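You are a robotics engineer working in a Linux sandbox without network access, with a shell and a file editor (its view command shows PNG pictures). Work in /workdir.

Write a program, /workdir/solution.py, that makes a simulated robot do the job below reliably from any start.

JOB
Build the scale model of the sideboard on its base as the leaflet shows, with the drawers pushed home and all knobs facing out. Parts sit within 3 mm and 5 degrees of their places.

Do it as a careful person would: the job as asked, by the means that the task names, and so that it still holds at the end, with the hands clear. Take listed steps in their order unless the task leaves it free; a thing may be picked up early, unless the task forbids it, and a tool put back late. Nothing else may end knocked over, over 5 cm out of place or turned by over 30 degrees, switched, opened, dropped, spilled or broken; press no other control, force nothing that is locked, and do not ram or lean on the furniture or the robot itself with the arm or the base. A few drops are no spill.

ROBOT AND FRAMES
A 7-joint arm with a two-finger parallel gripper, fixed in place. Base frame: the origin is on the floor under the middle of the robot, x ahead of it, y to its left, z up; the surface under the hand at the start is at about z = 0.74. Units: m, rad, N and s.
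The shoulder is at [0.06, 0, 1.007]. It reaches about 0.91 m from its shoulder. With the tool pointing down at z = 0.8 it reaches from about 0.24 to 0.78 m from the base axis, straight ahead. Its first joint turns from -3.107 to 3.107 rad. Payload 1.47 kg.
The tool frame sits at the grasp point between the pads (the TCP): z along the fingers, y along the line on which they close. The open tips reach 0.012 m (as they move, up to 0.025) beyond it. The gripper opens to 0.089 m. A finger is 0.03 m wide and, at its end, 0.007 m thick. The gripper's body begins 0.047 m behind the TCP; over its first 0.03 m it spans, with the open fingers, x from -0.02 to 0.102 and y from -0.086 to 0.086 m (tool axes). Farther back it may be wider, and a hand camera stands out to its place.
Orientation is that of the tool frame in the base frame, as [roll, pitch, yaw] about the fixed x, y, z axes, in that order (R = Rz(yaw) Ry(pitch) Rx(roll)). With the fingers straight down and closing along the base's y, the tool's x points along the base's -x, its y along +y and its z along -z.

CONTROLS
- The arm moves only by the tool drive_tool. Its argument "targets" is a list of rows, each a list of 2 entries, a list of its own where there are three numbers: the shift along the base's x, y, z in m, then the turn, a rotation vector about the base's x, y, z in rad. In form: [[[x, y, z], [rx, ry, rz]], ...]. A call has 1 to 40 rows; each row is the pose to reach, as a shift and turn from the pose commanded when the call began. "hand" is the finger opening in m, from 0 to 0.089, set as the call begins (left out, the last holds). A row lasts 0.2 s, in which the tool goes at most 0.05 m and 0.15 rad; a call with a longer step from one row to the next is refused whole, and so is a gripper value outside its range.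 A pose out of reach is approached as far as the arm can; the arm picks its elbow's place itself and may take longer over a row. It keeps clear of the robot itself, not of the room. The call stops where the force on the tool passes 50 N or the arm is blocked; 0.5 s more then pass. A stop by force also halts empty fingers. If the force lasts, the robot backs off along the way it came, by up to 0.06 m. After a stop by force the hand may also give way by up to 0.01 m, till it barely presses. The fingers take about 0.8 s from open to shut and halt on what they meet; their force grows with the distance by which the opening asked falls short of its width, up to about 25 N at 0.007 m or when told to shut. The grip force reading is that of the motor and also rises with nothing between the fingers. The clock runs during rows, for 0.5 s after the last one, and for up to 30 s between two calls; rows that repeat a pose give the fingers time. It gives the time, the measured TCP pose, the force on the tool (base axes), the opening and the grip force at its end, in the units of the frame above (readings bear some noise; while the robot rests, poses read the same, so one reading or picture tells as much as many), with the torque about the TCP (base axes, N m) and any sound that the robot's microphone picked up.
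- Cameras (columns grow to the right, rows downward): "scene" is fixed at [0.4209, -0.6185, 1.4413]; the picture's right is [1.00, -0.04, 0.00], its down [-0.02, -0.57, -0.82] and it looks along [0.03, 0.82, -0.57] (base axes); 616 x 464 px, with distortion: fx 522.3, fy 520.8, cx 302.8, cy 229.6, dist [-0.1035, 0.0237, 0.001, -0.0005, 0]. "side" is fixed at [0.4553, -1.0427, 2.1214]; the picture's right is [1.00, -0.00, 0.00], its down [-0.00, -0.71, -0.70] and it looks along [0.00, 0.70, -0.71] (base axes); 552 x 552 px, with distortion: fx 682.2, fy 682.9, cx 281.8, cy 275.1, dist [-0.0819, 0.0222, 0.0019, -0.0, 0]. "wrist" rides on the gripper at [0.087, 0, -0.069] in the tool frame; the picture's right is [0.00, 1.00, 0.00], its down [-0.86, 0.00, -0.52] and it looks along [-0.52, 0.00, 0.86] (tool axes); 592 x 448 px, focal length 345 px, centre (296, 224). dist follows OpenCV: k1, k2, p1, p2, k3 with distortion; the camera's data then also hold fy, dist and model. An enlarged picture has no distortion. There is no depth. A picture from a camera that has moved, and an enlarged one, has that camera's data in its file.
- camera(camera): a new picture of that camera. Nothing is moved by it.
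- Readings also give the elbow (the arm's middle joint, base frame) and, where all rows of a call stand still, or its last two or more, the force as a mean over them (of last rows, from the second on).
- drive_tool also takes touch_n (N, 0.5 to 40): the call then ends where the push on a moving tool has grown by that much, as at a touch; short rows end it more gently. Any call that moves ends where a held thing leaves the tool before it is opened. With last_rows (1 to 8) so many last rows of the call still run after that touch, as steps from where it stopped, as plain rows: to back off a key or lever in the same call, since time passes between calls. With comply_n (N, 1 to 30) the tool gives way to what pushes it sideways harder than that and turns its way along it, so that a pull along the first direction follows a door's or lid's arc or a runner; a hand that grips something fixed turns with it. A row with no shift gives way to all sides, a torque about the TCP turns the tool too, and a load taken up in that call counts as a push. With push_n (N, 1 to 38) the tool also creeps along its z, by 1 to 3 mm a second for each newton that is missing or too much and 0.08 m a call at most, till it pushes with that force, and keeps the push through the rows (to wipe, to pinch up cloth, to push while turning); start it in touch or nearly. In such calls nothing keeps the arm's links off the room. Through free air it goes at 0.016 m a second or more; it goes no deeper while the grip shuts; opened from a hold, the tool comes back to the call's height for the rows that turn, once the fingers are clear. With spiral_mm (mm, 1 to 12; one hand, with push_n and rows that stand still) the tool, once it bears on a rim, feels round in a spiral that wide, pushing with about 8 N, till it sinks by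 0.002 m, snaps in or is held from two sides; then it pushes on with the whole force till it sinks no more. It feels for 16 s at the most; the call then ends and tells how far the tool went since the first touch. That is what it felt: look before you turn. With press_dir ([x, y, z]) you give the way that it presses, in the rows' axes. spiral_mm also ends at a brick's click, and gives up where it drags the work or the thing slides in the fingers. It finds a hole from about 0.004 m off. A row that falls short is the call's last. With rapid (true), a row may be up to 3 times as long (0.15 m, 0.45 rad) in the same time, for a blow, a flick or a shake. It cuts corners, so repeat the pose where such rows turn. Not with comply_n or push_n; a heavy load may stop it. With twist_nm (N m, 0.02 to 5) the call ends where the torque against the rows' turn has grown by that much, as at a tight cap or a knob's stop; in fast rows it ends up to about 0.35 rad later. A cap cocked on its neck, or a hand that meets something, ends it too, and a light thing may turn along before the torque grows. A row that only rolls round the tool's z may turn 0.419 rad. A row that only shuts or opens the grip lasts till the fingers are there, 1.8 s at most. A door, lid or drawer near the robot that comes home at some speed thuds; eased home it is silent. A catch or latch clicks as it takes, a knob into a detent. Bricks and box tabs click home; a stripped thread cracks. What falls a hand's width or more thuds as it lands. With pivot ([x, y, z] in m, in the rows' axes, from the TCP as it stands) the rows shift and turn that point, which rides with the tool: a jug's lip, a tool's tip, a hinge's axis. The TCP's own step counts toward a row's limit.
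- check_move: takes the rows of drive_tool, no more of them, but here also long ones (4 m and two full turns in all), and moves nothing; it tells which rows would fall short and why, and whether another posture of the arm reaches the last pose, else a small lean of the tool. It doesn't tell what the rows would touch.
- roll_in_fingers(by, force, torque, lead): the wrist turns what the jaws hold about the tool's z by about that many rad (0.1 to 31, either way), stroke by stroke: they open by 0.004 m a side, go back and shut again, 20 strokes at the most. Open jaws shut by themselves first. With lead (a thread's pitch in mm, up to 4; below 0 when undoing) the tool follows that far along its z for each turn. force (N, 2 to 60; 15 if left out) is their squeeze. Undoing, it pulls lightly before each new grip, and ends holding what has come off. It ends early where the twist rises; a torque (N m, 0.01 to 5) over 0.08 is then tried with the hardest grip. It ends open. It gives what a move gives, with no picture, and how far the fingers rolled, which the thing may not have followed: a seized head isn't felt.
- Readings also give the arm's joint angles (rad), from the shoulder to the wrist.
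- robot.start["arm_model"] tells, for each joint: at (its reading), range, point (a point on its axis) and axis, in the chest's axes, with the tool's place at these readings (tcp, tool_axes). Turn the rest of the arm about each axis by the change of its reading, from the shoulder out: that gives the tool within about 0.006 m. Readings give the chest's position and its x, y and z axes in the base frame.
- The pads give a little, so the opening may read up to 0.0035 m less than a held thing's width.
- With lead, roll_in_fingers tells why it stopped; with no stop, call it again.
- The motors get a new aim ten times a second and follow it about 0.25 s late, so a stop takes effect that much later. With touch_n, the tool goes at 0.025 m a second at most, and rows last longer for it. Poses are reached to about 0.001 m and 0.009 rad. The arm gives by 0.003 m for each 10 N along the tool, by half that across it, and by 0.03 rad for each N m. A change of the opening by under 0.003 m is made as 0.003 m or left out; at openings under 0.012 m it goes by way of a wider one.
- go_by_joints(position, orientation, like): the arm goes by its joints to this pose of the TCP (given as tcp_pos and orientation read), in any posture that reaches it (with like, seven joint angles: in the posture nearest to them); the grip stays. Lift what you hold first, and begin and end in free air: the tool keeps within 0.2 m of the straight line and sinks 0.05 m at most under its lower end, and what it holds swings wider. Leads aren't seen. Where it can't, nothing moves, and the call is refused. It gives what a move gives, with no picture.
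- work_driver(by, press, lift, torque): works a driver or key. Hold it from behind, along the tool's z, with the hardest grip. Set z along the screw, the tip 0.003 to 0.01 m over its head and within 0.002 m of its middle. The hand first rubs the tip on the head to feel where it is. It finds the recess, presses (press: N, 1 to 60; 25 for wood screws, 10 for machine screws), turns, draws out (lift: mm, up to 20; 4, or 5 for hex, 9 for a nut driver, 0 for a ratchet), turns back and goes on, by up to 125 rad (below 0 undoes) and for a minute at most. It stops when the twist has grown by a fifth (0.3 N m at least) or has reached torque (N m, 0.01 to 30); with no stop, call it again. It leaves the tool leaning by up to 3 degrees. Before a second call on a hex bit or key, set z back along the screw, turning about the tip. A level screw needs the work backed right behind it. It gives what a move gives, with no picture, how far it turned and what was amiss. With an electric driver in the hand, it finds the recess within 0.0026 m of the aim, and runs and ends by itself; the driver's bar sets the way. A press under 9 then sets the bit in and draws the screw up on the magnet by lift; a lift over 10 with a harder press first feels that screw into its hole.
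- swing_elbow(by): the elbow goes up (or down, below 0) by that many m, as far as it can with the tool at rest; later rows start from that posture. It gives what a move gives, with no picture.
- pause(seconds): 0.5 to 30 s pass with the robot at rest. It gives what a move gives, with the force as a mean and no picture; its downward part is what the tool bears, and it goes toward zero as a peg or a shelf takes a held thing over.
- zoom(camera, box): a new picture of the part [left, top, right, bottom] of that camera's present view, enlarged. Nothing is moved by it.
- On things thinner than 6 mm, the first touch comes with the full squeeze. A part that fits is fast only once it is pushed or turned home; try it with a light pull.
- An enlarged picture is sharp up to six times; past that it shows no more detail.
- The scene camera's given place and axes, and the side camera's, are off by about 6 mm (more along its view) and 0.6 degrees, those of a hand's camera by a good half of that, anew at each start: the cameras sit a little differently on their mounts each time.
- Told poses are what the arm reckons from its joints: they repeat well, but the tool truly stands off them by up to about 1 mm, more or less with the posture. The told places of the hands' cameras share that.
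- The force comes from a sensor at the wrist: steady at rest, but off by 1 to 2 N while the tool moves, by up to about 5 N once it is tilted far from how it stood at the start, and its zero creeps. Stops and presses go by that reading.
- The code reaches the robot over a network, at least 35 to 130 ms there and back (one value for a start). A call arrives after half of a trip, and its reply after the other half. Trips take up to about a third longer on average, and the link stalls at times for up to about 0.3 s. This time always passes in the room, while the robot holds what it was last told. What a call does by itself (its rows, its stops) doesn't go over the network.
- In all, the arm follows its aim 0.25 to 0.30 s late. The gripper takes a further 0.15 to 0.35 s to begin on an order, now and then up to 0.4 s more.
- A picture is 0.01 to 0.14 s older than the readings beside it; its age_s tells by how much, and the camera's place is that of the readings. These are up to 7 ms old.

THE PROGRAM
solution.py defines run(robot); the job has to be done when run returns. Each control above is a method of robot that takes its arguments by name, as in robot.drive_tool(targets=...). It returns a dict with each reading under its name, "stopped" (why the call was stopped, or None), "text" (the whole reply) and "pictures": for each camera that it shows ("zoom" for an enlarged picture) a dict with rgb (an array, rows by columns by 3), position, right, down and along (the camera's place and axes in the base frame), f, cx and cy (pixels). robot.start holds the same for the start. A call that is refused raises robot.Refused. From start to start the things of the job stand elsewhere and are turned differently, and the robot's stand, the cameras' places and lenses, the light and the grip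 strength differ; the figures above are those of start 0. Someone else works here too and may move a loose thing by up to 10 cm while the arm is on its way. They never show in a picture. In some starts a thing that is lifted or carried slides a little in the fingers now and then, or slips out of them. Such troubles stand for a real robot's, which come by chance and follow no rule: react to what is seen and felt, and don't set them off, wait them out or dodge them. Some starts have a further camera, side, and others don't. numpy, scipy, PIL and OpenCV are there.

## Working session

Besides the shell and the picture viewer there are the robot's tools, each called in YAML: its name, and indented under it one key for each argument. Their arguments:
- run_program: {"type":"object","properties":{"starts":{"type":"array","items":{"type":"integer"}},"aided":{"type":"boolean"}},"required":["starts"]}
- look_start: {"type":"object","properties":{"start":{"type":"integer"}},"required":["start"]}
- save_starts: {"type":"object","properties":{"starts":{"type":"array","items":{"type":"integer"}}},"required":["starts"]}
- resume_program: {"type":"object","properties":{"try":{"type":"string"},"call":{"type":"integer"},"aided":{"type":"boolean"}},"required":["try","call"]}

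Start 0 reads:
time_s: 0.0
tcp_pos: [0.1049, 0.5156, 1.023]
orientation: [3.142, 0.0, 3.141]
contact_force: [0.0, 0.0, 0.0]
moment: [0.0, 0.0, 0.0]
gripper_width: 0.0888
grip_force: 0.0
joint angles: [1.482, 0.133, 0.003, 1.719, 0.0, 1.29, -1.658]
elbow: [0.0679, 0.0911, 1.29]
chest position: [-0.0001, 0.0, 1.0069]
chest axes: [[1.0, 0.0, 0.0], [0.0, 1.0, 0.0], [0.0, 0.0, 1.0]]
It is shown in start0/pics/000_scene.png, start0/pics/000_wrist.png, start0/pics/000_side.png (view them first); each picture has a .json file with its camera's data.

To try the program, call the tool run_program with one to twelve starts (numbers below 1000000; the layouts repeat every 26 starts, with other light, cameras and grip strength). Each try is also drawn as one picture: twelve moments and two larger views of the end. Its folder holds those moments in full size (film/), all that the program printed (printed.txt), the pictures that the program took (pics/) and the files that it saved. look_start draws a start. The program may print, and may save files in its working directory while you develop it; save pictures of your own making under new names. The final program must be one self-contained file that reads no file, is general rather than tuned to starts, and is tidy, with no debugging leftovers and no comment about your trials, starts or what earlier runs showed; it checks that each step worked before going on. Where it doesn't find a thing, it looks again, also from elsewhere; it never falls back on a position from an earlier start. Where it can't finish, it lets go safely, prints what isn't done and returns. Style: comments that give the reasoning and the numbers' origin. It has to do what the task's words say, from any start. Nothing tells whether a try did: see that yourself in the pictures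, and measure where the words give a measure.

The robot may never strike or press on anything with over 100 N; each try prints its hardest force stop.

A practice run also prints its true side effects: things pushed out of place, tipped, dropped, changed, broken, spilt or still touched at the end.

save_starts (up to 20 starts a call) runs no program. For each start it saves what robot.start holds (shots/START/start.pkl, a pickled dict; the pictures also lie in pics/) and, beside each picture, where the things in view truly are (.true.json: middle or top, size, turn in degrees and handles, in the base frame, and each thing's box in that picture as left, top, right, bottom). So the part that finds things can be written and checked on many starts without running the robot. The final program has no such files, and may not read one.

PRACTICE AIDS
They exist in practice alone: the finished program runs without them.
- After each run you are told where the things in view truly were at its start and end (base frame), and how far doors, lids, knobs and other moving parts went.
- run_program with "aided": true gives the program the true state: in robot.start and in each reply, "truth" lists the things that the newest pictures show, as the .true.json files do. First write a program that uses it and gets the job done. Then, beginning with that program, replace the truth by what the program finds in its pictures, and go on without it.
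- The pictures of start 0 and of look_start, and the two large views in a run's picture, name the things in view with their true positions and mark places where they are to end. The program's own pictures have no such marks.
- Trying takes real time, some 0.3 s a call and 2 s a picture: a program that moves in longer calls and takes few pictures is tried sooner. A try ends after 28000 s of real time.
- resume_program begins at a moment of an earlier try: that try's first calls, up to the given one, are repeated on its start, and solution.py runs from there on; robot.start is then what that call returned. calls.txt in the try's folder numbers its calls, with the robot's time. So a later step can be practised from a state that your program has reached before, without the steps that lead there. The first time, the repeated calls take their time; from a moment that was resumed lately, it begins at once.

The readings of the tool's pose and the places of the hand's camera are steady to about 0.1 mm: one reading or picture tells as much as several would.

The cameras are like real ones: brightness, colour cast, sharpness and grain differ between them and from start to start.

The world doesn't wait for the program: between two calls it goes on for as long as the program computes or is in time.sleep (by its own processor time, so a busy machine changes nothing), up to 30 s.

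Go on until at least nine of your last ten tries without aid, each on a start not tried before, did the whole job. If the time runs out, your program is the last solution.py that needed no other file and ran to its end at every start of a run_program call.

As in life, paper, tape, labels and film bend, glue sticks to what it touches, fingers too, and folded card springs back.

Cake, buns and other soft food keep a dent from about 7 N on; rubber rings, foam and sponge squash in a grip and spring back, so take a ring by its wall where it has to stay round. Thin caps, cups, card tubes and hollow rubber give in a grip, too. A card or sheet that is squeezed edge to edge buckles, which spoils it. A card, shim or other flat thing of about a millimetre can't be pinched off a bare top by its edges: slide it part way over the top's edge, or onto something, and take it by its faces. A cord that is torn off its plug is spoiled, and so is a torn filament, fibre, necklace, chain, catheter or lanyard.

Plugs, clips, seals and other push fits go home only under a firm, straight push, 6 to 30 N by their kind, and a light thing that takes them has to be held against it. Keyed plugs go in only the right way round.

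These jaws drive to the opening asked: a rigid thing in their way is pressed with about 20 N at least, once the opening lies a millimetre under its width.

```bash
cd /workdir; ls -laR . | head -50; for f in start0/pics/*.json; do echo $f; cat $f; echo; done; nproc; free -g; python3 -c "import cv2, scipy, numpy; print(cv2.__version__, scipy.__version__, numpy.__version__)"; python3 --version
```

```text
.:
total 16
drwxr-xr-x  4 agent agent 4096 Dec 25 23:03 .
drwxr-xr-x 22 root  root  4096 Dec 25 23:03 ..
drwxr-xr-x  2 agent agent 4096 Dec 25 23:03 pics
drwxr-xr-x  3 agent agent 4096 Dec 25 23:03 start0

./pics:
total 8
drwxr-xr-x 2 agent agent 4096 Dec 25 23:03 .
drwxr-xr-x 4 agent agent 4096 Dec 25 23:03 ..

./start0:
total 12
drwxr-xr-x 3 agent agent 4096 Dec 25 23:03 .
drwxr-xr-x 4 agent agent 4096 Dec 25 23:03 ..
drwxr-xr-x 2 agent agent 4096 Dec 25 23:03 pics

./start0/pics:
total 1300
drwxr-xr-x 2 agent agent   4096 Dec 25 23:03 .
drwxr-xr-x 3 agent agent   4096 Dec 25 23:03 ..
-rw-r--r-- 1 agent agent    277 Jan  1  1970 000_scene.json
-rw-r--r-- 1 agent agent 494251 Jan  1  1970 000_scene.png
-rw-r--r-- 1 agent agent    272 Jan  1  1970 000_side.json
-rw-r--r-- 1 agent agent 416841 Jan  1  1970 000_side.png
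-rw-r--r-- 1 agent agent    193 Jan  1  1970 000_wrist.json
-rw-r--r-- 1 agent agent 396150 Jan  1  1970 000_wrist.png
start0/pics/000_scene.json
{"position": [0.4209, -0.6185, 1.4413], "right": [0.9991, -0.0414, 0.0], "down": [-0.0234, -0.5657, -0.8243], "along": [0.0341, 0.8236, -0.5662], "f": 522.3, "cx": 302.8, "cy": 229.6, "fy": 520.8, "dist": [-0.1035, 0.0237, 0.001, -0.0005, 0], "model": "radial", "age_s": 0.041}
start0/pics/000_side.json
{"position": [0.4553, -1.0427, 2.1214], "right": [1.0, -0.0013, 0.0], "down": [-0.0009, -0.7108, -0.7034], "along": [0.0009, 0.7034, -0.7108], "f": 682.2, "cx": 281.8, "cy": 275.1, "fy": 682.9, "dist": [-0.0819, 0.0222, 0.0019, -0.0, 0], "model": "radial", "age_s": 0.039}
start0/pics/000_wrist.json
{"position": [0.0186, 0.5146, 1.0924], "right": [-0.0008, 1.0, -0.0], "down": [0.8553, 0.0007, 0.5182], "along": [0.5182, 0.0003, -0.8553], "f": 344.8, "cx": 296.0, "cy": 224.0, "age_s": 0.023}
2
               total        used        free      shared  buff/cache   available
Mem:               3           0           3           0           0           3
Swap:              0           0           0
4.12.0 1.16.1 2.3.5
Python 3.13.15
```

View /workdir/start0/pics/000_scene.png

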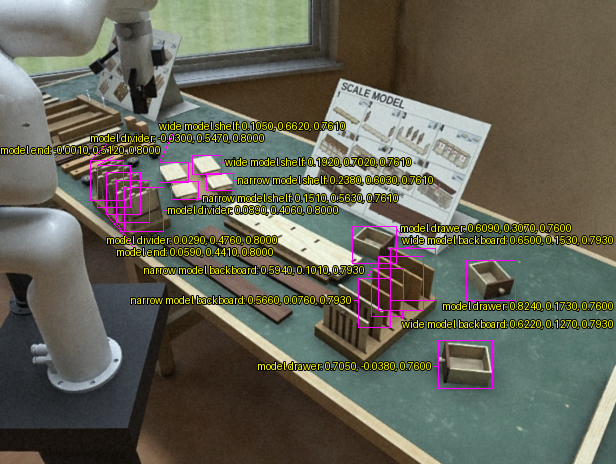

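View /workdir/start0/pics/000_wrist.png

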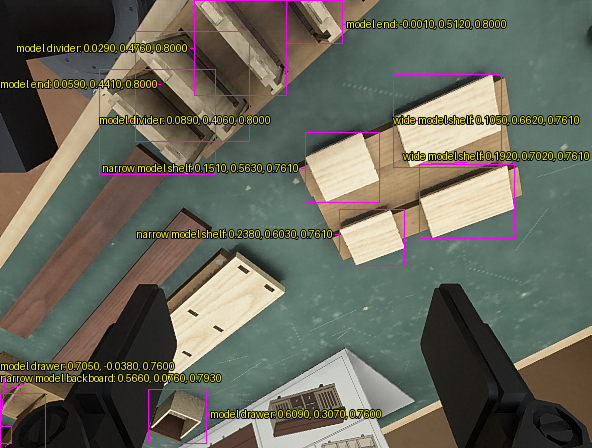

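View /workdir/start0/pics/000_side.png

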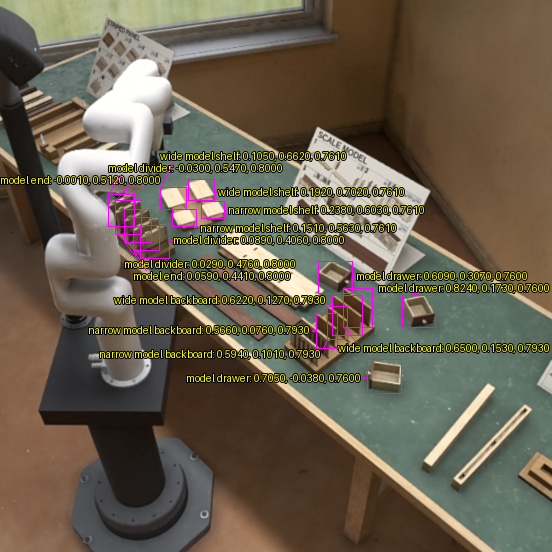

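save_starts:
  starts: [0,1,2,3,4,5,6,7,8,9,10,11,12]

```text
shots/0: start.pkl, pics/000_scene.true.json, pics/000_wrist.true.json, pics/000_side.true.json
shots/1: start.pkl, pics/000_scene.true.json, pics/000_wrist.true.json, pics/000_side.true.json
shots/2: start.pkl, pics/000_scene.true.json, pics/000_wrist.true.json, pics/000_side.true.json
shots/3: start.pkl, pics/000_scene.true.json, pics/000_wrist.true.json, pics/000_side.true.json
shots/4: start.pkl, pics/000_scene.true.json, pics/000_wrist.true.json, pics/000_side.true.json
shots/5: start.pkl, pics/000_scene.true.json, pics/000_wrist.true.json, pics/000_side.true.json
shots/6: start.pkl, pics/000_scene.true.json, pics/000_wrist.true.json, pics/000_side.true.json
shots/7: start.pkl, pics/000_scene.true.json, pics/000_wrist.true.json, pics/000_side.true.json
shots/8: start.pkl, pics/000_scene.true.json, pics/000_wrist.true.json, pics/000_side.true.json
shots/9: start.pkl, pics/000_scene.true.json, pics/000_wrist.true.json, pics/000_side.true.json
shots/10: start.pkl, pics/000_scene.true.json, pics/000_wrist.true.json, pics/000_side.true.json
shots/11: start.pkl, pics/000_scene.true.json, pics/000_wrist.true.json, pics/000_side.true.json
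shots/12: start.pkl, pics/000_scene.true.json, pics/000_wrist.true.json, pics/000_side.true.json
```

```bash
cd /workdir; cat > solution.py <<'EOF'
import numpy as np, pickle
from PIL import Image
def run(robot):
    s=robot.start
    print({k:v for k,v in s.items() if k!='pictures'})
    r=robot.zoom(camera='scene', box=[310,70,500,230])
    print(r['text'])
    r=robot.zoom(camera='scene', box=[320,75,420,160])
    r=robot.zoom(camera='scene', box=[395,95,495,180])
    r=robot.zoom(camera='scene', box=[305,130,405,215])
    r=robot.zoom(camera='scene', box=[380,150,480,235])
    r=robot.zoom(camera='scene', box=[190,190,380,330])
    r=robot.zoom(camera='scene', box=[80,140,240,250])
    r=robot.zoom(camera='scene', box=[300,220,520,390])
    print({k:v for k,v in r.items() if k!='pictures'})
    print({k:{a:b for a,b in v.items() if a!='rgb'} for k,v in r['pictures'].items()})
EOF
```

```text
(no output)
```

run_program:
  starts: [0]
  aided: true

```text
start 0: the program ran to its end; ended at 1 s after 8 calls; force stops 0; side effects: none; picture: runs/002_start0/film.png
truly, at the start (base frame, m): model end middle [-0.001, 0.512, 0.8], turned -50.0 degrees; model divider middle [-0.03, 0.547, 0.8], turned -50.0 degrees; model divider middle [0.029, 0.476, 0.8], turned -50.0 degrees; model divider middle [0.089, 0.406, 0.8], turned -50.0 degrees; model end middle [0.059, 0.441, 0.8], turned 130.0 degrees; wide model shelf middle [0.105, 0.662, 0.761], turned -65.0 degrees; wide model backboard middle [0.622, 0.127, 0.793], turned -47.0 degrees; narrow model shelf middle [0.151, 0.563, 0.761], turned -65.0 degrees; narrow model backboard middle [0.566, 0.076, 0.793], turned -47.0 degrees; narrow model shelf middle [0.238, 0.603, 0.761], turned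 -65.0 degrees; narrow model backboard middle [0.594, 0.101, 0.793], turned -47.0 degrees; wide model shelf middle [0.192, 0.702, 0.761], turned -65.0 degrees; wide model backboard middle [0.65, 0.153, 0.793], turned -47.0 degrees; model drawer middle [0.705, -0.038, 0.76], turned -101.0 degrees; model drawer middle [0.824, 0.173, 0.76], turned 14.0 degrees; model drawer middle [0.609, 0.307, 0.76], turned 51.0 degrees
truly, at the end (base frame, m): model end middle [-0.001, 0.512, 0.8], turned -50.0 degrees; model divider middle [-0.03, 0.547, 0.8], turned -50.0 degrees; model divider middle [0.029, 0.476, 0.8], turned -50.0 degrees; model divider middle [0.089, 0.406, 0.8], turned -50.0 degrees; model end middle [0.059, 0.441, 0.8], turned 130.0 degrees; wide model shelf middle [0.105, 0.662, 0.761], turned -65.0 degrees; wide model backboard middle [0.622, 0.127, 0.793], turned -47.0 degrees; narrow model shelf middle [0.151, 0.563, 0.761], turned -65.0 degrees; narrow model backboard middle [0.566, 0.076, 0.793], turned -47.0 degrees; narrow model shelf middle [0.238, 0.603, 0.761], turned -65.0 degrees; narrow model backboard middle [0.594, 0.101, 0.793], turned -47.0 degrees; wide model shelf middle [0.192, 0.702, 0.761], turned -65.0 degrees; wide model backboard middle [0.65, 0.153, 0.793], turned -47.0 degrees; model drawer middle [0.705, -0.038, 0.76], turned -101.0 degrees; model drawer middle [0.824, 0.173, 0.76], turned 14.0 degrees; model drawer middle [0.609, 0.307, 0.76], turned 51.0 degrees
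tilt': 3, 'foot_top_z': [0.748, 0.852]}, {'name': 'model divider', 'centre': [-0.03, 0.547, 0.8], 'size': [0.018, 0.08, 0.104], 'yaw': -50.0, 'tilt': 0, 'foot_top_z': [0.748, 0.852]}, {'name': 'model divider', 'centre': [0.029, 0.476, 0.8], 'size': [0.018, 0.08, 0.104], 'yaw': -50.0, 'tilt': 0, 'foot_top_z': [0.748, 0.852]}, {'name': 'model divider', 'centre': [0.089, 0.406, 0.8], 'size': [0.018, 0.08, 0.104], 'yaw': -50.0, 'tilt': 0, 'foot_top_z': [0.748, 0.852]}, {'name': 'model end', 'centre': [0.059, 0.441, 0.8], 'size': [0.014, 0.08, 0.104], 'yaw': 130.0, 'tilt': 3, 'foot_top_z': [0.748, 0.852]}, {'name': 'wide model shelf', 'centre': [0.105, 0.662, 0.761], 'size': [0.091, 0.056, 0.006], 'yaw': -65.0, 'tilt': 0, 'foot_top_z': [0.758, 0.764]}, {'name': 'wide model backboard', 'centre': [0.622, 0.127, 0.793], 'size': [0.098, 0.004, 0.089], 'yaw': -47.0, 'tilt': 0, 'foot_top_z': [0.748, 0.837]}, {'name': 'narrow model shelf', 'centre': [0.151, 0.563, 0.761], 'size': [0.061, 0.056, 0.006], 'yaw': -65.0, 'tilt': 0, 'foot_top_z': [0.758, 0.764]}, {'name': 'narrow model backboard', 'centre': [0.566, 0.076, 0.793], 'size': [0.068, 0.004, 0.089], 'yaw': -47.0, 'tilt': 0, 'foot_top_z': [0.748, 0.837]}, {'name': 'narrow model shelf', 'centre': [0.238, 0.603, 0.761], 'size': [0.061, 0.056, 0.006], 'yaw': -65.0, 'tilt': 0, 'foot_top_z': [0.758, 0.764]}, {'name': 'narrow model backboard', 'centre': [0.594, 0.101, 0.793], 'size': [0.068, 0.004, 0.089], 'yaw': -47.0, 'tilt': 0, 'foot_top_z': [0.748, 0.837]}, {'name': 'wide model shelf', 'centre': [0.192, 0.702, 0.761], 'size': [0.091, 0.056, 0.006], 'yaw': -65.0, 'tilt': 0, 'foot_top_z': [0.758, 0.764]}, {'name': 'wide model backboard', 'centre': [0.65, 0.153, 0.793], 'size': [0.098, 0.004, 0.089], 'yaw': -47.0, 'tilt': 0, 'foot_top_z':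 [0.748, 0.837]}, {'name': 'model drawer', 'centre': [0.705, -0.038, 0.76], 'size': [0.061, 0.082, 0.041], 'yaw': -101.0, 'tilt': 0, 'foot_top_z': [0.74, 0.781]}, {'name': 'model drawer', 'centre': [0.824, 0.173, 0.76], 'size': [0.061, 0.082, 0.041], 'yaw': 14.0, 'tilt': 0, 'foot_top_z': [0.74, 0.781]}, {'name': 'model drawer', 'centre': [0.609, 0.307, 0.76], 'size': [0.061, 0.082, 0.041], 'yaw': 51.0, 'tilt': 0, 'foot_top_z': [0.74, 0.781]}]}
{'zoom': {'position': array([ 0.4209, -0.6185,  1.4413]), 'right': array([ 0.9991, -0.0414,  0.    ]), 'down': array([-0.0234, -0.5657, -0.8243]), 'along': array([ 0.0341,  0.8236, -0.5662]), 'f': 1377.8, 'cx': 17.0, 'cy': 26.0, 'age_s': 0.039}}
```

```bash
cd /workdir; ls -R runs/002_start0; head -c 5000 runs/002_start0/printed.txt; echo; cat shots/0/pics/000_scene.true.json; ls -R shots/0 shots/1
```

```text
runs/002_start0:
calls.txt
film
film.png
pics
printed.txt
solution.py

runs/002_start0/film:
00_0s.png
01_0s.png
02_0s.png
03_0s.png
04_0s.png
05_0s.png
06_1s.png
07_1s.png
08_1s.png
09_1s.png
10_1s.png
11_1s.png

runs/002_start0/pics:
000_scene.json
000_scene.png
000_side.json
000_side.png
000_wrist.json
000_wrist.png
001_zoom.json
001_zoom.png
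002_zoom.json
002_zoom.png
003_zoom.json
003_zoom.png
004_zoom.json
004_zoom.png
005_zoom.json
005_zoom.png
006_zoom.json
006_zoom.png
007_zoom.json
007_zoom.png
008_zoom.json
008_zoom.png
{'stopped': None, 'text': 'time_s: 0.0\ntcp_pos: [0.1049, 0.5156, 1.023]\norientation: [3.142, 0.0, 3.141]\ncontact_force: [0.0, 0.0, 0.0]\nmoment: [0.0, 0.0, 0.0]\ngripper_width: 0.0888\ngrip_force: 0.0\njoint angles: [1.482, 0.133, 0.003, 1.719, 0.0, 1.29, -1.658]\nelbow: [0.0679, 0.0911, 1.29]\nchest position: [-0.0001, 0.0, 1.0069]\nchest axes: [[1.0, 0.0, 0.0], [0.0, 1.0, 0.0], [0.0, 0.0, 1.0]]', 'time_s': 0.0, 'tcp_pos': [0.1049, 0.5156, 1.023], 'orientation': [3.142, 0.0, 3.141], 'contact_force': [0.0, 0.0, 0.0], 'moment': [0.0, 0.0, 0.0], 'gripper_width': 0.0888, 'grip_force': 0.0, 'joint angles': [1.482, 0.133, 0.003, 1.719, 0.0, 1.29, -1.658], 'elbow': [0.0679, 0.0911, 1.29], 'chest position': [-0.0001, 0.0, 1.0069], 'chest axes': [[1.0, 0.0, 0.0], [0.0, 1.0, 0.0], [0.0, 0.0, 1.0]], 'truth': [{'name': 'model end', 'centre': [-0.001, 0.512, 0.8], 'size': [0.014, 0.08, 0.104], 'yaw': -50.0, 'tilt': 3, 'foot_top_z': [0.748, 0.852]}, {'name': 'model divider', 'centre': [-0.03, 0.547, 0.8], 'size': [0.018, 0.08, 0.104], 'yaw': -50.0, 'tilt': 0, 'foot_top_z': [0.748, 0.852]}, {'name': 'model divider', 'centre': [0.029, 0.476, 0.8], 'size': [0.018, 0.08, 0.104], 'yaw': -50.0, 'tilt': 0, 'foot_top_z': [0.748, 0.852]}, {'name': 'model divider', 'centre': [0.089, 0.406, 0.8], 'size': [0.018, 0.08, 0.104], 'yaw': -50.0, 'tilt': 0, 'foot_top_z': [0.748, 0.852]}, {'name': 'model end', 'centre': [0.059, 0.441, 0.8], 'size': [0.014, 0.08, 0.104], 'yaw': 130.0, 'tilt': 3, 'foot_top_z': [0.748, 0.852]}, {'name': 'wide model shelf', 'centre': [0.105, 0.662, 0.761], 'size': [0.091, 0.056, 0.006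], 'yaw': -65.0, 'tilt': 0, 'foot_top_z': [0.758, 0.764]}, {'name': 'wide model backboard', 'centre': [0.622, 0.127, 0.793], 'size': [0.098, 0.004, 0.089], 'yaw': -47.0, 'tilt': 0, 'foot_top_z': [0.748, 0.837]}, {'name': 'narrow model shelf', 'centre': [0.151, 0.563, 0.761], 'size': [0.061, 0.056, 0.006], 'yaw': -65.0, 'tilt': 0, 'foot_top_z': [0.758, 0.764]}, {'name': 'narrow model backboard', 'centre': [0.566, 0.076, 0.793], 'size': [0.068, 0.004, 0.089], 'yaw': -47.0, 'tilt': 0, 'foot_top_z': [0.748, 0.837]}, {'name': 'narrow model shelf', 'centre': [0.238, 0.603, 0.761], 'size': [0.061, 0.056, 0.006], 'yaw': -65.0, 'tilt': 0, 'foot_top_z': [0.758, 0.764]}, {'name': 'narrow model backboard', 'centre': [0.594, 0.101, 0.793], 'size': [0.068, 0.004, 0.089], 'yaw': -47.0, 'tilt': 0, 'foot_top_z': [0.748, 0.837]}, {'name': 'wide model shelf', 'centre': [0.192, 0.702, 0.761], 'size': [0.091, 0.056, 0.006], 'yaw': -65.0, 'tilt': 0, 'foot_top_z': [0.758, 0.764]}, {'name': 'wide model backboard', 'centre': [0.65, 0.153, 0.793], 'size': [0.098, 0.004, 0.089], 'yaw': -47.0, 'tilt': 0, 'foot_top_z': [0.748, 0.837]}, {'name': 'model drawer', 'centre': [0.705, -0.038, 0.76], 'size': [0.061, 0.082, 0.041], 'yaw': -101.0, 'tilt': 0, 'foot_top_z': [0.74, 0.781]}, {'name': 'model drawer', 'centre': [0.824, 0.173, 0.76], 'size': [0.061, 0.082, 0.041], 'yaw': 14.0, 'tilt': 0, 'foot_top_z': [0.74, 0.781]}, {'name': 'model drawer', 'centre': [0.609, 0.307, 0.76], 'size': [0.061, 0.082, 0.041], 'yaw': 51.0, 'tilt': 0, 'foot_top_z': [0.74, 0.781]}], 'arm_model': {'at': [1.48126, 0.13352, 0.00262, 1.71863, 0.0, 1.28997, -1.65719], 'range': [[-3.05433, 3.05433], [-2.02458, 2.05949], [-3.05433, 3.05433], [-0.05236, 3.15905], [-3.05433, 3.05433], [-1.65806, 3.10669], [-3.05433, 3.05433]], 'point':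 [[0.06, 0.0, 0.0], [0.06, 0.0, 0.0], [0.0635, 0.0388, 0.2904], [0.068, 0.0907, 0.2834], [0.0984, 0.4399, 0.2628], [0.0984, 0.4399, 0.2628], [0.1049, 0.5156, 0.1657]], 'axis': [[0.0, 0.0, 1.0], [-0.996, 0.0894, 0.0], [0.0119, 0.1326, 0.9911], [-0.9962, 0.0867, 0.0004], [0.0832, 0.9571, -0.2776], [-0.9962, 0.0867, 0.0003], [-0.0003, -0.0005, -1.0]], 'slides': [False, False, False, False, False, False, False], 'tcp': [0.1049, 0.5155, 0.0159], 'tool_axes': [[-1.0, 0.0004, 0.0003], [0.0004, 1.0, -0.0005], [-0.0003, -0.0005, -1.0]]}}
2.80 times; it has an f, cx and cy of its own
{'stopped': None, 'text': '2.64 times; it has an f, cx and cy of its own', '2.64 times; it has an f, cx and cy of its own': '', 'truth': [{'name': 'model end', 'centre': [-0.001, 0.512, 0.8], 'size': [0.014, 0.08, 0.104], 'yaw': -50.0, 'tilt': 3, 'foot_top_z': [0.748, 0.852]}, {'name': 'model divider', 'centre': [-0.03, 0.547, 0.8], 'size': [0.018, 0.08, 0.104], 'yaw': -50.0, 'tilt': 0, 'foot_top_z': [0.748, 0.852]}, {'name': 'model divider', 'centre': [0.029, 0.476, 0.8], 'size': [0.018, 0.08, 0.104], 'yaw': -50.0, 'tilt': 0, 'foot_top_z': [0.748, 0.852]}, {'name': 'model divider', 'centre': [0.089, 0.406, 0.8], 'size': [0.018, 0.08, 0.104], 'yaw': -50.0, 'tilt': 0, 'foot_top_z': [0.748, 0.852]}, {'name': 'model end', 'centre': [0.059, 0.441, 0.8], 'size': [0.014, 0.08, 0.104], 'yaw': 130.0, 'tilt': 3, 'foot_top_z': [0.748, 0.852]}, {'name': 'wide model shelf', 'centre': [0.105, 0.662, 0.761], 'size': [0.091, 0.056, 0.006], 'yaw': -65.0, 'tilt': 0, 'foot_top_z': [0.758, 0.764]}, {'name': 
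{"time_s": 0.0, "things": [{"name": "model end", "centre": [-0.001, 0.512, 0.8], "size": [0.014, 0.08, 0.104], "yaw": -50.0, "tilt": 3, "foot_top_z": [0.748, 0.852], "box": [97, 165, 130, 207]}, {"name": "model divider", "centre": [-0.03, 0.547, 0.8], "size": [0.018, 0.08, 0.104], "yaw": -50.0, "tilt": 0, "foot_top_z": [0.748, 0.852], "box": [90, 160, 123, 200]}, {"name": "model divider", "centre": [0.029, 0.476, 0.8], "size": [0.018, 0.08, 0.104], "yaw": -50.0, "tilt": 0, "foot_top_z": [0.748, 0.852], "box": [106, 172, 140, 214]}, {"name": "model divider", "centre": [0.089, 0.406, 0.8], "size": [0.018, 0.08, 0.104], "yaw": -50.0, "tilt": 0, "foot_top_z": [0.748, 0.852], "box": [124, 187, 163, 231]}, {"name": "model end", "centre": [0.059, 0.441, 0.8], "size": [0.014, 0.08, 0.104], "yaw": 130.0, "tilt": 3, "foot_top_z": [0.748, 0.852], "box": [116, 180, 149, 222]}, {"name": "wide model shelf", "centre": [0.105, 0.662, 0.761], "size": [0.091, 0.056, 0.006], "yaw": -65.0, "tilt": 0, "foot_top_z": [0.758, 0.764], "box": [159, 162, 188, 182]}, {"name": "wide model backboard", "centre": [0.622, 0.127, 0.793], "size": [0.098, 0.004, 0.089], "yaw": -47.0, "tilt": 0, "foot_top_z": [0.748, 0.837], "box": [378, 256, 423, 310]}, {"name": "narrow model shelf", "centre": [0.151, 0.563, 0.761], "size": [0.061, 0.056, 0.006], "yaw": -65.0, "tilt": 0, "foot_top_z": [0.758, 0.764], "box": [171, 181, 198, 199]}, {"name": "narrow model backboard", "centre": [0.566, 0.076, 0.793], "size": [0.068, 0.004, 0.089], "yaw": -47.0, "tilt": 0, "foot_top_z": [0.748, 0.837], "box": [358, 278, 390, 327]}, {"name": "narrow model shelf", "centre": [0.238, 0.603, 0.761], "size": [0.061, 0.056, 0.006], "yaw": -65.0, "tilt": 0, "foot_top_z": [0.758, 0.764], "box": [206, 173, 233, 190]}, {"name": "narrow model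 backboard", "centre": [0.594, 0.101, 0.793], "size": [0.068, 0.004, 0.089], "yaw": -47.0, "tilt": 0, "foot_top_z": [0.748, 0.837], "box": [371, 268, 403, 316]}, {"name": "wide model shelf", "centre": [0.192, 0.702, 0.761], "size": [0.091, 0.056, 0.006], "yaw": -65.0, "tilt": 0, "foot_top_z": [0.758, 0.764], "box": [192, 155, 221, 174]}, {"name": "wide model backboard", "centre": [0.65, 0.153, 0.793], "size": [0.098, 0.004, 0.089], "yaw": -47.0, "tilt": 0, "foot_top_z": [0.748, 0.837], "box": [390, 248, 435, 300]}, {"name": "model drawer", "centre": [0.705, -0.038, 0.76], "size": [0.061, 0.082, 0.041], "yaw": -101.0, "tilt": 0, "foot_top_z": [0.74, 0.781], "box": [438, 340, 492, 388]}, {"name": "model drawer", "centre": [0.824, 0.173, 0.76], "size": [0.061, 0.082, 0.041], "yaw": 14.0, "tilt": 0, "foot_top_z": [0.74, 0.781], "box": [466, 260, 515, 300]}, {"name": "model drawer", "centre": [0.609, 0.307, 0.76], "size": [0.061, 0.082, 0.041], "yaw": 51.0, "tilt": 0, "foot_top_z": [0.74, 0.781], "box": [352, 226, 396, 263]}]}shots/0:
pics
start.pkl

shots/0/pics:
000_scene.json
000_scene.png
000_scene.true.json
000_side.json
000_side.png
000_side.true.json
000_wrist.json
000_wrist.png
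000_wrist.true.json

shots/1:
pics
start.pkl

shots/1/pics:
000_scene.json
000_scene.png
000_scene.true.json
000_side.json
000_side.png
000_side.true.json
000_wrist.json
000_wrist.png
000_wrist.true.json
```

View /workdir/runs/002_start0/film.png

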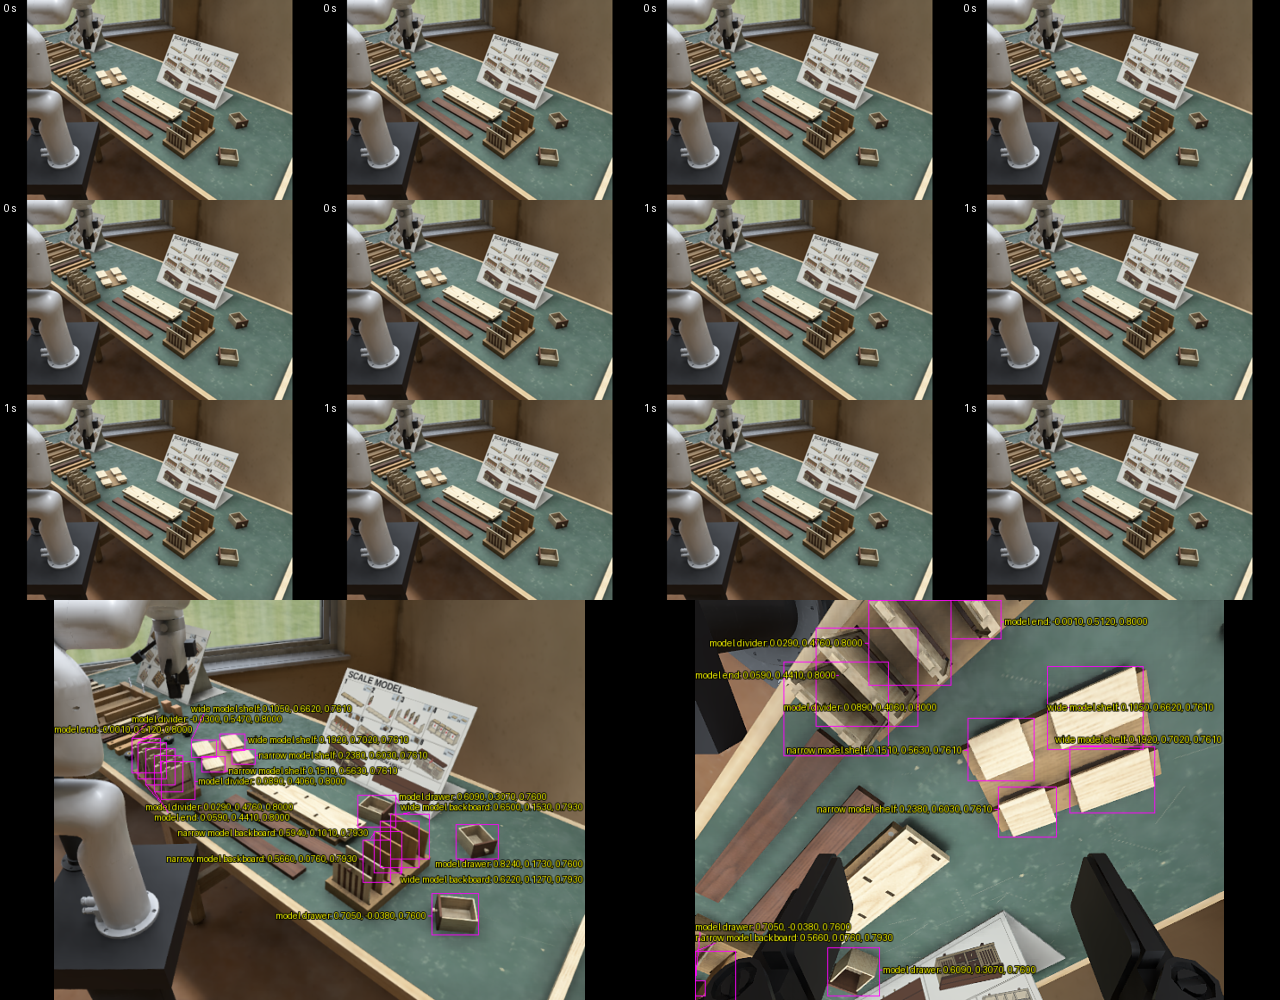

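View /workdir/runs/002_start0/pics/001_zoom.png

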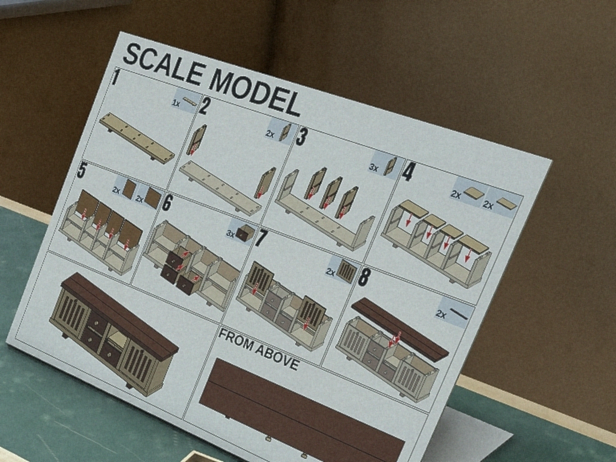

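View /workdir/runs/002_start0/pics/002_zoom.png

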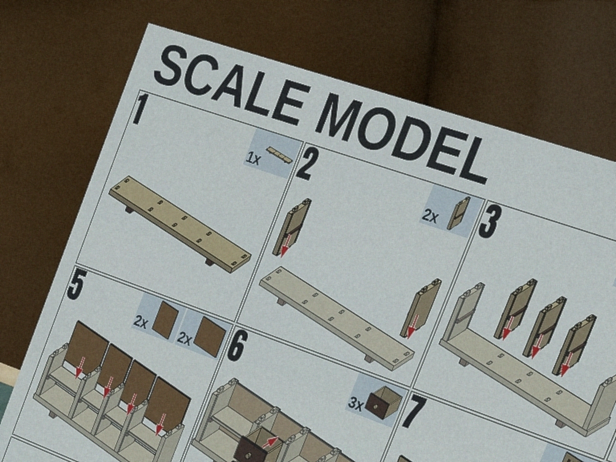

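View /workdir/runs/002_start0/pics/006_zoom.png

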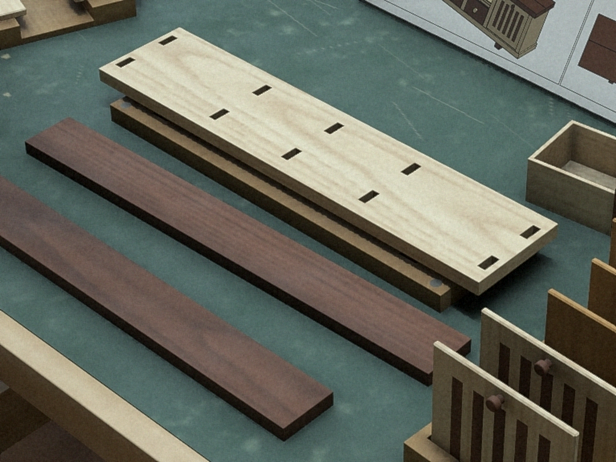

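View /workdir/runs/002_start0/pics/007_zoom.png

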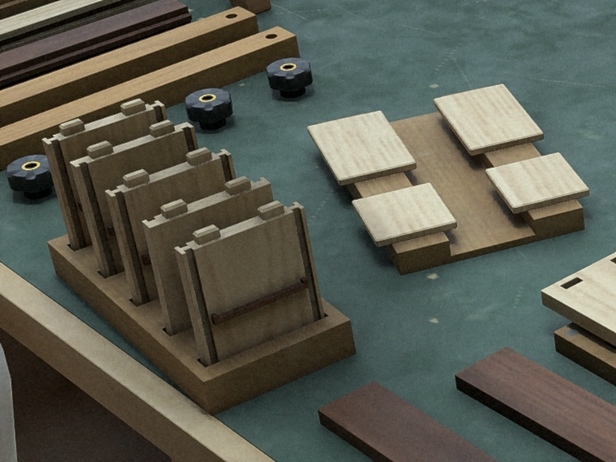

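View /workdir/runs/002_start0/pics/008_zoom.png

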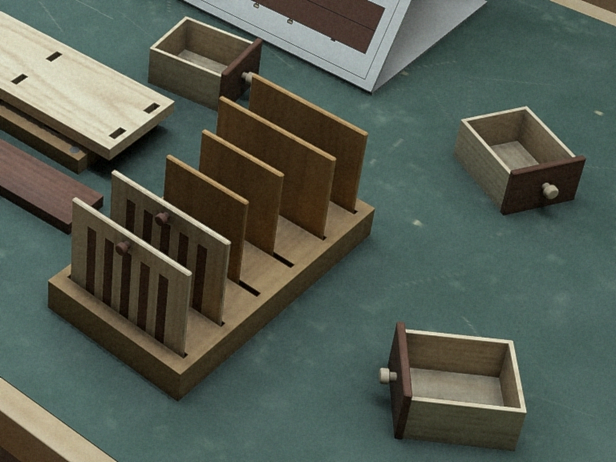

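```bash
cd /workdir; cat > mont.py <<'EOF'
import sys, cv2, numpy as np
def mont(files, out, cols=3, scale=1.0, labels=None):
    ims=[cv2.imread(f) if isinstance(f,str) else f for f in files]
    ims=[cv2.resize(i,None,fx=scale,fy=scale,interpolation=cv2.INTER_AREA if scale<1 else cv2.INTER_CUBIC) for i in ims]
    h=max(i.shape[0] for i in ims); w=max(i.shape[1] for i in ims)
    rows=(len(ims)+cols-1)//cols
    M=np.zeros((rows*h,cols*w,3),np.uint8)
    for k,i in enumerate(ims):
        if labels: cv2.putText(i,str(labels[k]),(5,18),0,0.6,(0,255,255),2)
        M[(k//cols)*h:(k//cols)*h+i.shape[0],(k%cols)*w:(k%cols)*w+i.shape[1]]=i
    cv2.imwrite(out,M)
if __name__=='__main__':
    out=sys.argv[1]; cols=int(sys.argv[2]); sc=float(sys.argv[3]); fs=sys.argv[4:]
    mont(fs,out,cols,sc,[f.replace('runs/','').replace('pics/','').replace('.png','') for f in fs])
EOF
mkdir -p v; python3 mont.py v/a.png 3 1 shots/{1,2,3,4,5,6}/pics/000_scene.png; python3 mont.py v/b.png 3 1 shots/{7,8,9,10,11,12}/pics/000_scene.png
python3 - <<'EOF'
import pickle,json
for s in range(13):
    d=pickle.load(open(f'/workdir/shots/{s}/start.pkl','rb'))
    print(s,d['tcp_pos'],d['orientation'],d['chest position'],list(d['pictures']), d['pictures']['scene']['position'], d['pictures']['scene']['rgb'].shape, d['pictures']['wrist']['rgb'].shape, d['pictures']['wrist']['f'])
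    names=set()
    for c in ['scene','wrist','side']:
        try:
            t=json.load(open(f'/workdir/shots/{s}/pics/000_{c}.true.json'))
            names|={(x['name'],tuple(x['size'])) for x in t['things']}
        except Exception as e: pass
    print('   ',sorted(names))
EOF
```

```text
0 [0.1049, 0.5156, 1.023] [3.142, 0.0, 3.141] [-0.0001, 0.0, 1.0069] ['scene', 'wrist', 'side'] [ 0.4209 -0.6185  1.4413] (464, 616, 3) (448, 592, 3) 344.8
    [('model divider', (0.018, 0.08, 0.104)), ('model drawer', (0.061, 0.082, 0.041)), ('model end', (0.014, 0.08, 0.104)), ('narrow model backboard', (0.068, 0.004, 0.089)), ('narrow model shelf', (0.061, 0.056, 0.006)), ('wide model backboard', (0.098, 0.004, 0.089)), ('wide model shelf', (0.091, 0.056, 0.006))]
1 [0.0367, 0.4188, 1.0754] [3.142, 0.0, 3.141] [0.0002, -0.0002, 1.0072] ['scene', 'wrist', 'side'] [ 0.9479 -0.7293  1.5874] (464, 616, 3) (448, 592, 3) 344.8
    [('model divider', (0.018, 0.08, 0.104)), ('model drawer', (0.061, 0.082, 0.041)), ('model end', (0.014, 0.08, 0.104)), ('narrow model backboard', (0.068, 0.004, 0.089)), ('narrow model shelf', (0.061, 0.056, 0.006)), ('wide model backboard', (0.098, 0.004, 0.089)), ('wide model shelf', (0.091, 0.056, 0.006))]
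2 [0.1275, 0.3361, 1.0722] [-3.14, 0.0, 3.139] [0.0, -0.0, 1.0069] ['scene', 'wrist', 'side'] [ 0.9196 -0.692   1.7299] (464, 616, 3) (448, 592, 3) 344.8
    [('model divider', (0.018, 0.08, 0.104)), ('model drawer', (0.061, 0.082, 0.041)), ('model end', (0.014, 0.08, 0.104)), ('narrow model backboard', (0.068, 0.004, 0.089)), ('narrow model shelf', (0.061, 0.056, 0.006)), ('wide model backboard', (0.098, 0.004, 0.089)), ('wide model shelf', (0.091, 0.056, 0.006))]
3 [0.1991, -0.3348, 1.1022] [-3.141, 0.0, 3.142] [-0.0001, 0.0, 1.0071] ['scene', 'wrist', 'side'] [ 0.2019 -0.6616  1.7554] (464, 616, 3) (448, 592, 3) 344.8
    [('model divider', (0.018, 0.08, 0.104)), ('model drawer', (0.061, 0.082, 0.041)), ('model end', (0.014, 0.08, 0.104)), ('narrow model backboard', (0.068, 0.004, 0.089)), ('narrow model shelf', (0.061, 0.056, 0.006)), ('wide model backboard', (0.098, 0.004, 0.089)), ('wide model shelf', (0.091, 0.056, 0.006))]
4 [0.4688, 0.2556, 1.025] [3.141, 0.0, -3.141] [0.0003, -0.0001, 1.0068] ['scene', 'wrist', 'side'] [-0.2698  0.3708  1.5417] (464, 616, 3) (448, 592, 3) 344.8
    [('model divider', (0.018, 0.08, 0.104)), ('model drawer', (0.061, 0.082, 0.041)), ('model end', (0.014, 0.08, 0.104)), ('narrow model backboard', (0.068, 0.004, 0.089)), ('narrow model shelf', (0.061, 0.056, 0.006)), ('wide model backboard', (0.098, 0.004, 0.089)), ('wide model shelf', (0.091, 0.056, 0.006))]
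5 [0.3946, 0.1828, 1.0828] [-3.142, 0.0, -3.14] [0.0, -0.0, 1.007] ['scene', 'wrist', 'side'] [-0.0515 -0.6941  1.4431] (464, 616, 3) (448, 592, 3) 344.8
    [('model divider', (0.018, 0.08, 0.104)), ('model drawer', (0.061, 0.082, 0.041)), ('model end', (0.014, 0.08, 0.104)), ('narrow model backboard', (0.068, 0.004, 0.089)), ('narrow model shelf', (0.061, 0.056, 0.006)), ('wide model backboard', (0.098, 0.004, 0.089)), ('wide model shelf', (0.091, 0.056, 0.006))]
6 [0.4333, -0.014, 1.1038] [-3.142, 0.002, 3.14] [-0.0, 0.0001, 1.0072] ['scene', 'wrist', 'side'] [-0.2761  0.6077  1.6802] (464, 616, 3) (448, 592, 3) 344.8
    [('model divider', (0.018, 0.08, 0.104)), ('model drawer', (0.061, 0.082, 0.041)), ('model end', (0.014, 0.08, 0.104)), ('narrow model backboard', (0.068, 0.004, 0.089)), ('narrow model shelf', (0.061, 0.056, 0.006)), ('wide model backboard', (0.098, 0.004, 0.089)), ('wide model shelf', (0.091, 0.056, 0.006))]
7 [0.3681, 0.2632, 1.0865] [-3.138, -0.002, -3.14] [-0.0001, 0.0001, 1.0069] ['scene', 'wrist', 'side'] [ 0.7603 -0.7784  1.8597] (464, 616, 3) (448, 592, 3) 344.8
    [('model divider', (0.018, 0.08, 0.104)), ('model drawer', (0.061, 0.082, 0.041)), ('model end', (0.014, 0.08, 0.104)), ('narrow model backboard', (0.068, 0.004, 0.089)), ('narrow model shelf', (0.061, 0.056, 0.006)), ('wide model backboard', (0.098, 0.004, 0.089)), ('wide model shelf', (0.091, 0.056, 0.006))]
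8 [0.4569, 0.2767, 1.0156] [-3.141, 0.0, 3.141] [0.0, 0.0, 1.0068] ['scene', 'wrist', 'side'] [ 0.8199 -0.5614  1.525 ] (464, 616, 3) (448, 592, 3) 344.8
    [('model divider', (0.018, 0.08, 0.104)), ('model drawer', (0.061, 0.082, 0.041)), ('model end', (0.014, 0.08, 0.104)), ('narrow model backboard', (0.068, 0.004, 0.089)), ('narrow model shelf', (0.061, 0.056, 0.006)), ('wide model backboard', (0.098, 0.004, 0.089)), ('wide model shelf', (0.091, 0.056, 0.006))]
9 [0.4742, 0.2447, 1.0949] [3.142, -0.002, -3.141] [0.0001, -0.0001, 1.007] ['scene', 'wrist', 'side'] [-0.4904  0.5455  1.9405] (464, 616, 3) (448, 592, 3) 344.8
    [('model divider', (0.018, 0.08, 0.104)), ('model drawer', (0.061, 0.082, 0.041)), ('model end', (0.014, 0.08, 0.104)), ('narrow model backboard', (0.068, 0.004, 0.089)), ('narrow model shelf', (0.061, 0.056, 0.006)), ('wide model backboard', (0.098, 0.004, 0.089)), ('wide model shelf', (0.091, 0.056, 0.006))]
10 [0.4777, -0.0024, 1.005] [3.141, 0.0, 3.141] [-0.0002, 0.0001, 1.0069] ['scene', 'wrist', 'side'] [ 0.3319 -0.5723  1.9541] (464, 616, 3) (448, 592, 3) 344.8
    [('model divider', (0.018, 0.08, 0.104)), ('model drawer', (0.061, 0.082, 0.041)), ('model end', (0.014, 0.08, 0.104)), ('narrow model backboard', (0.068, 0.004, 0.089)), ('narrow model shelf', (0.061, 0.056, 0.006)), ('wide model backboard', (0.098, 0.004, 0.089)), ('wide model shelf', (0.091, 0.056, 0.006))]
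11 [0.384, 0.0768, 1.0631] [3.142, 0.0, -3.14] [0.0, 0.0003, 1.0069] ['scene', 'wrist', 'side'] [1.1129 0.4912 1.9531] (464, 616, 3) (448, 592, 3) 344.8
    [('model divider', (0.018, 0.08, 0.104)), ('model drawer', (0.061, 0.082, 0.041)), ('model end', (0.014, 0.08, 0.104)), ('narrow model backboard', (0.068, 0.004, 0.089)), ('narrow model shelf', (0.061, 0.056, 0.006)), ('wide model backboard', (0.098, 0.004, 0.089)), ('wide model shelf', (0.091, 0.056, 0.006))]
12 [0.4147, 0.3362, 1.0306] [3.141, 0.001, 3.141] [-0.0, 0.0001, 1.007] ['scene', 'wrist', 'side'] [ 0.6647 -0.3068  1.6906] (464, 616, 3) (448, 592, 3) 344.8
    [('model divider', (0.018, 0.08, 0.104)), ('model drawer', (0.061, 0.082, 0.041)), ('model end', (0.014, 0.08, 0.104)), ('narrow model backboard', (0.068, 0.004, 0.089)), ('narrow model shelf', (0.061, 0.056, 0.006)), ('wide model backboard', (0.098, 0.004, 0.089)), ('wide model shelf', (0.091, 0.056, 0.006))]
```

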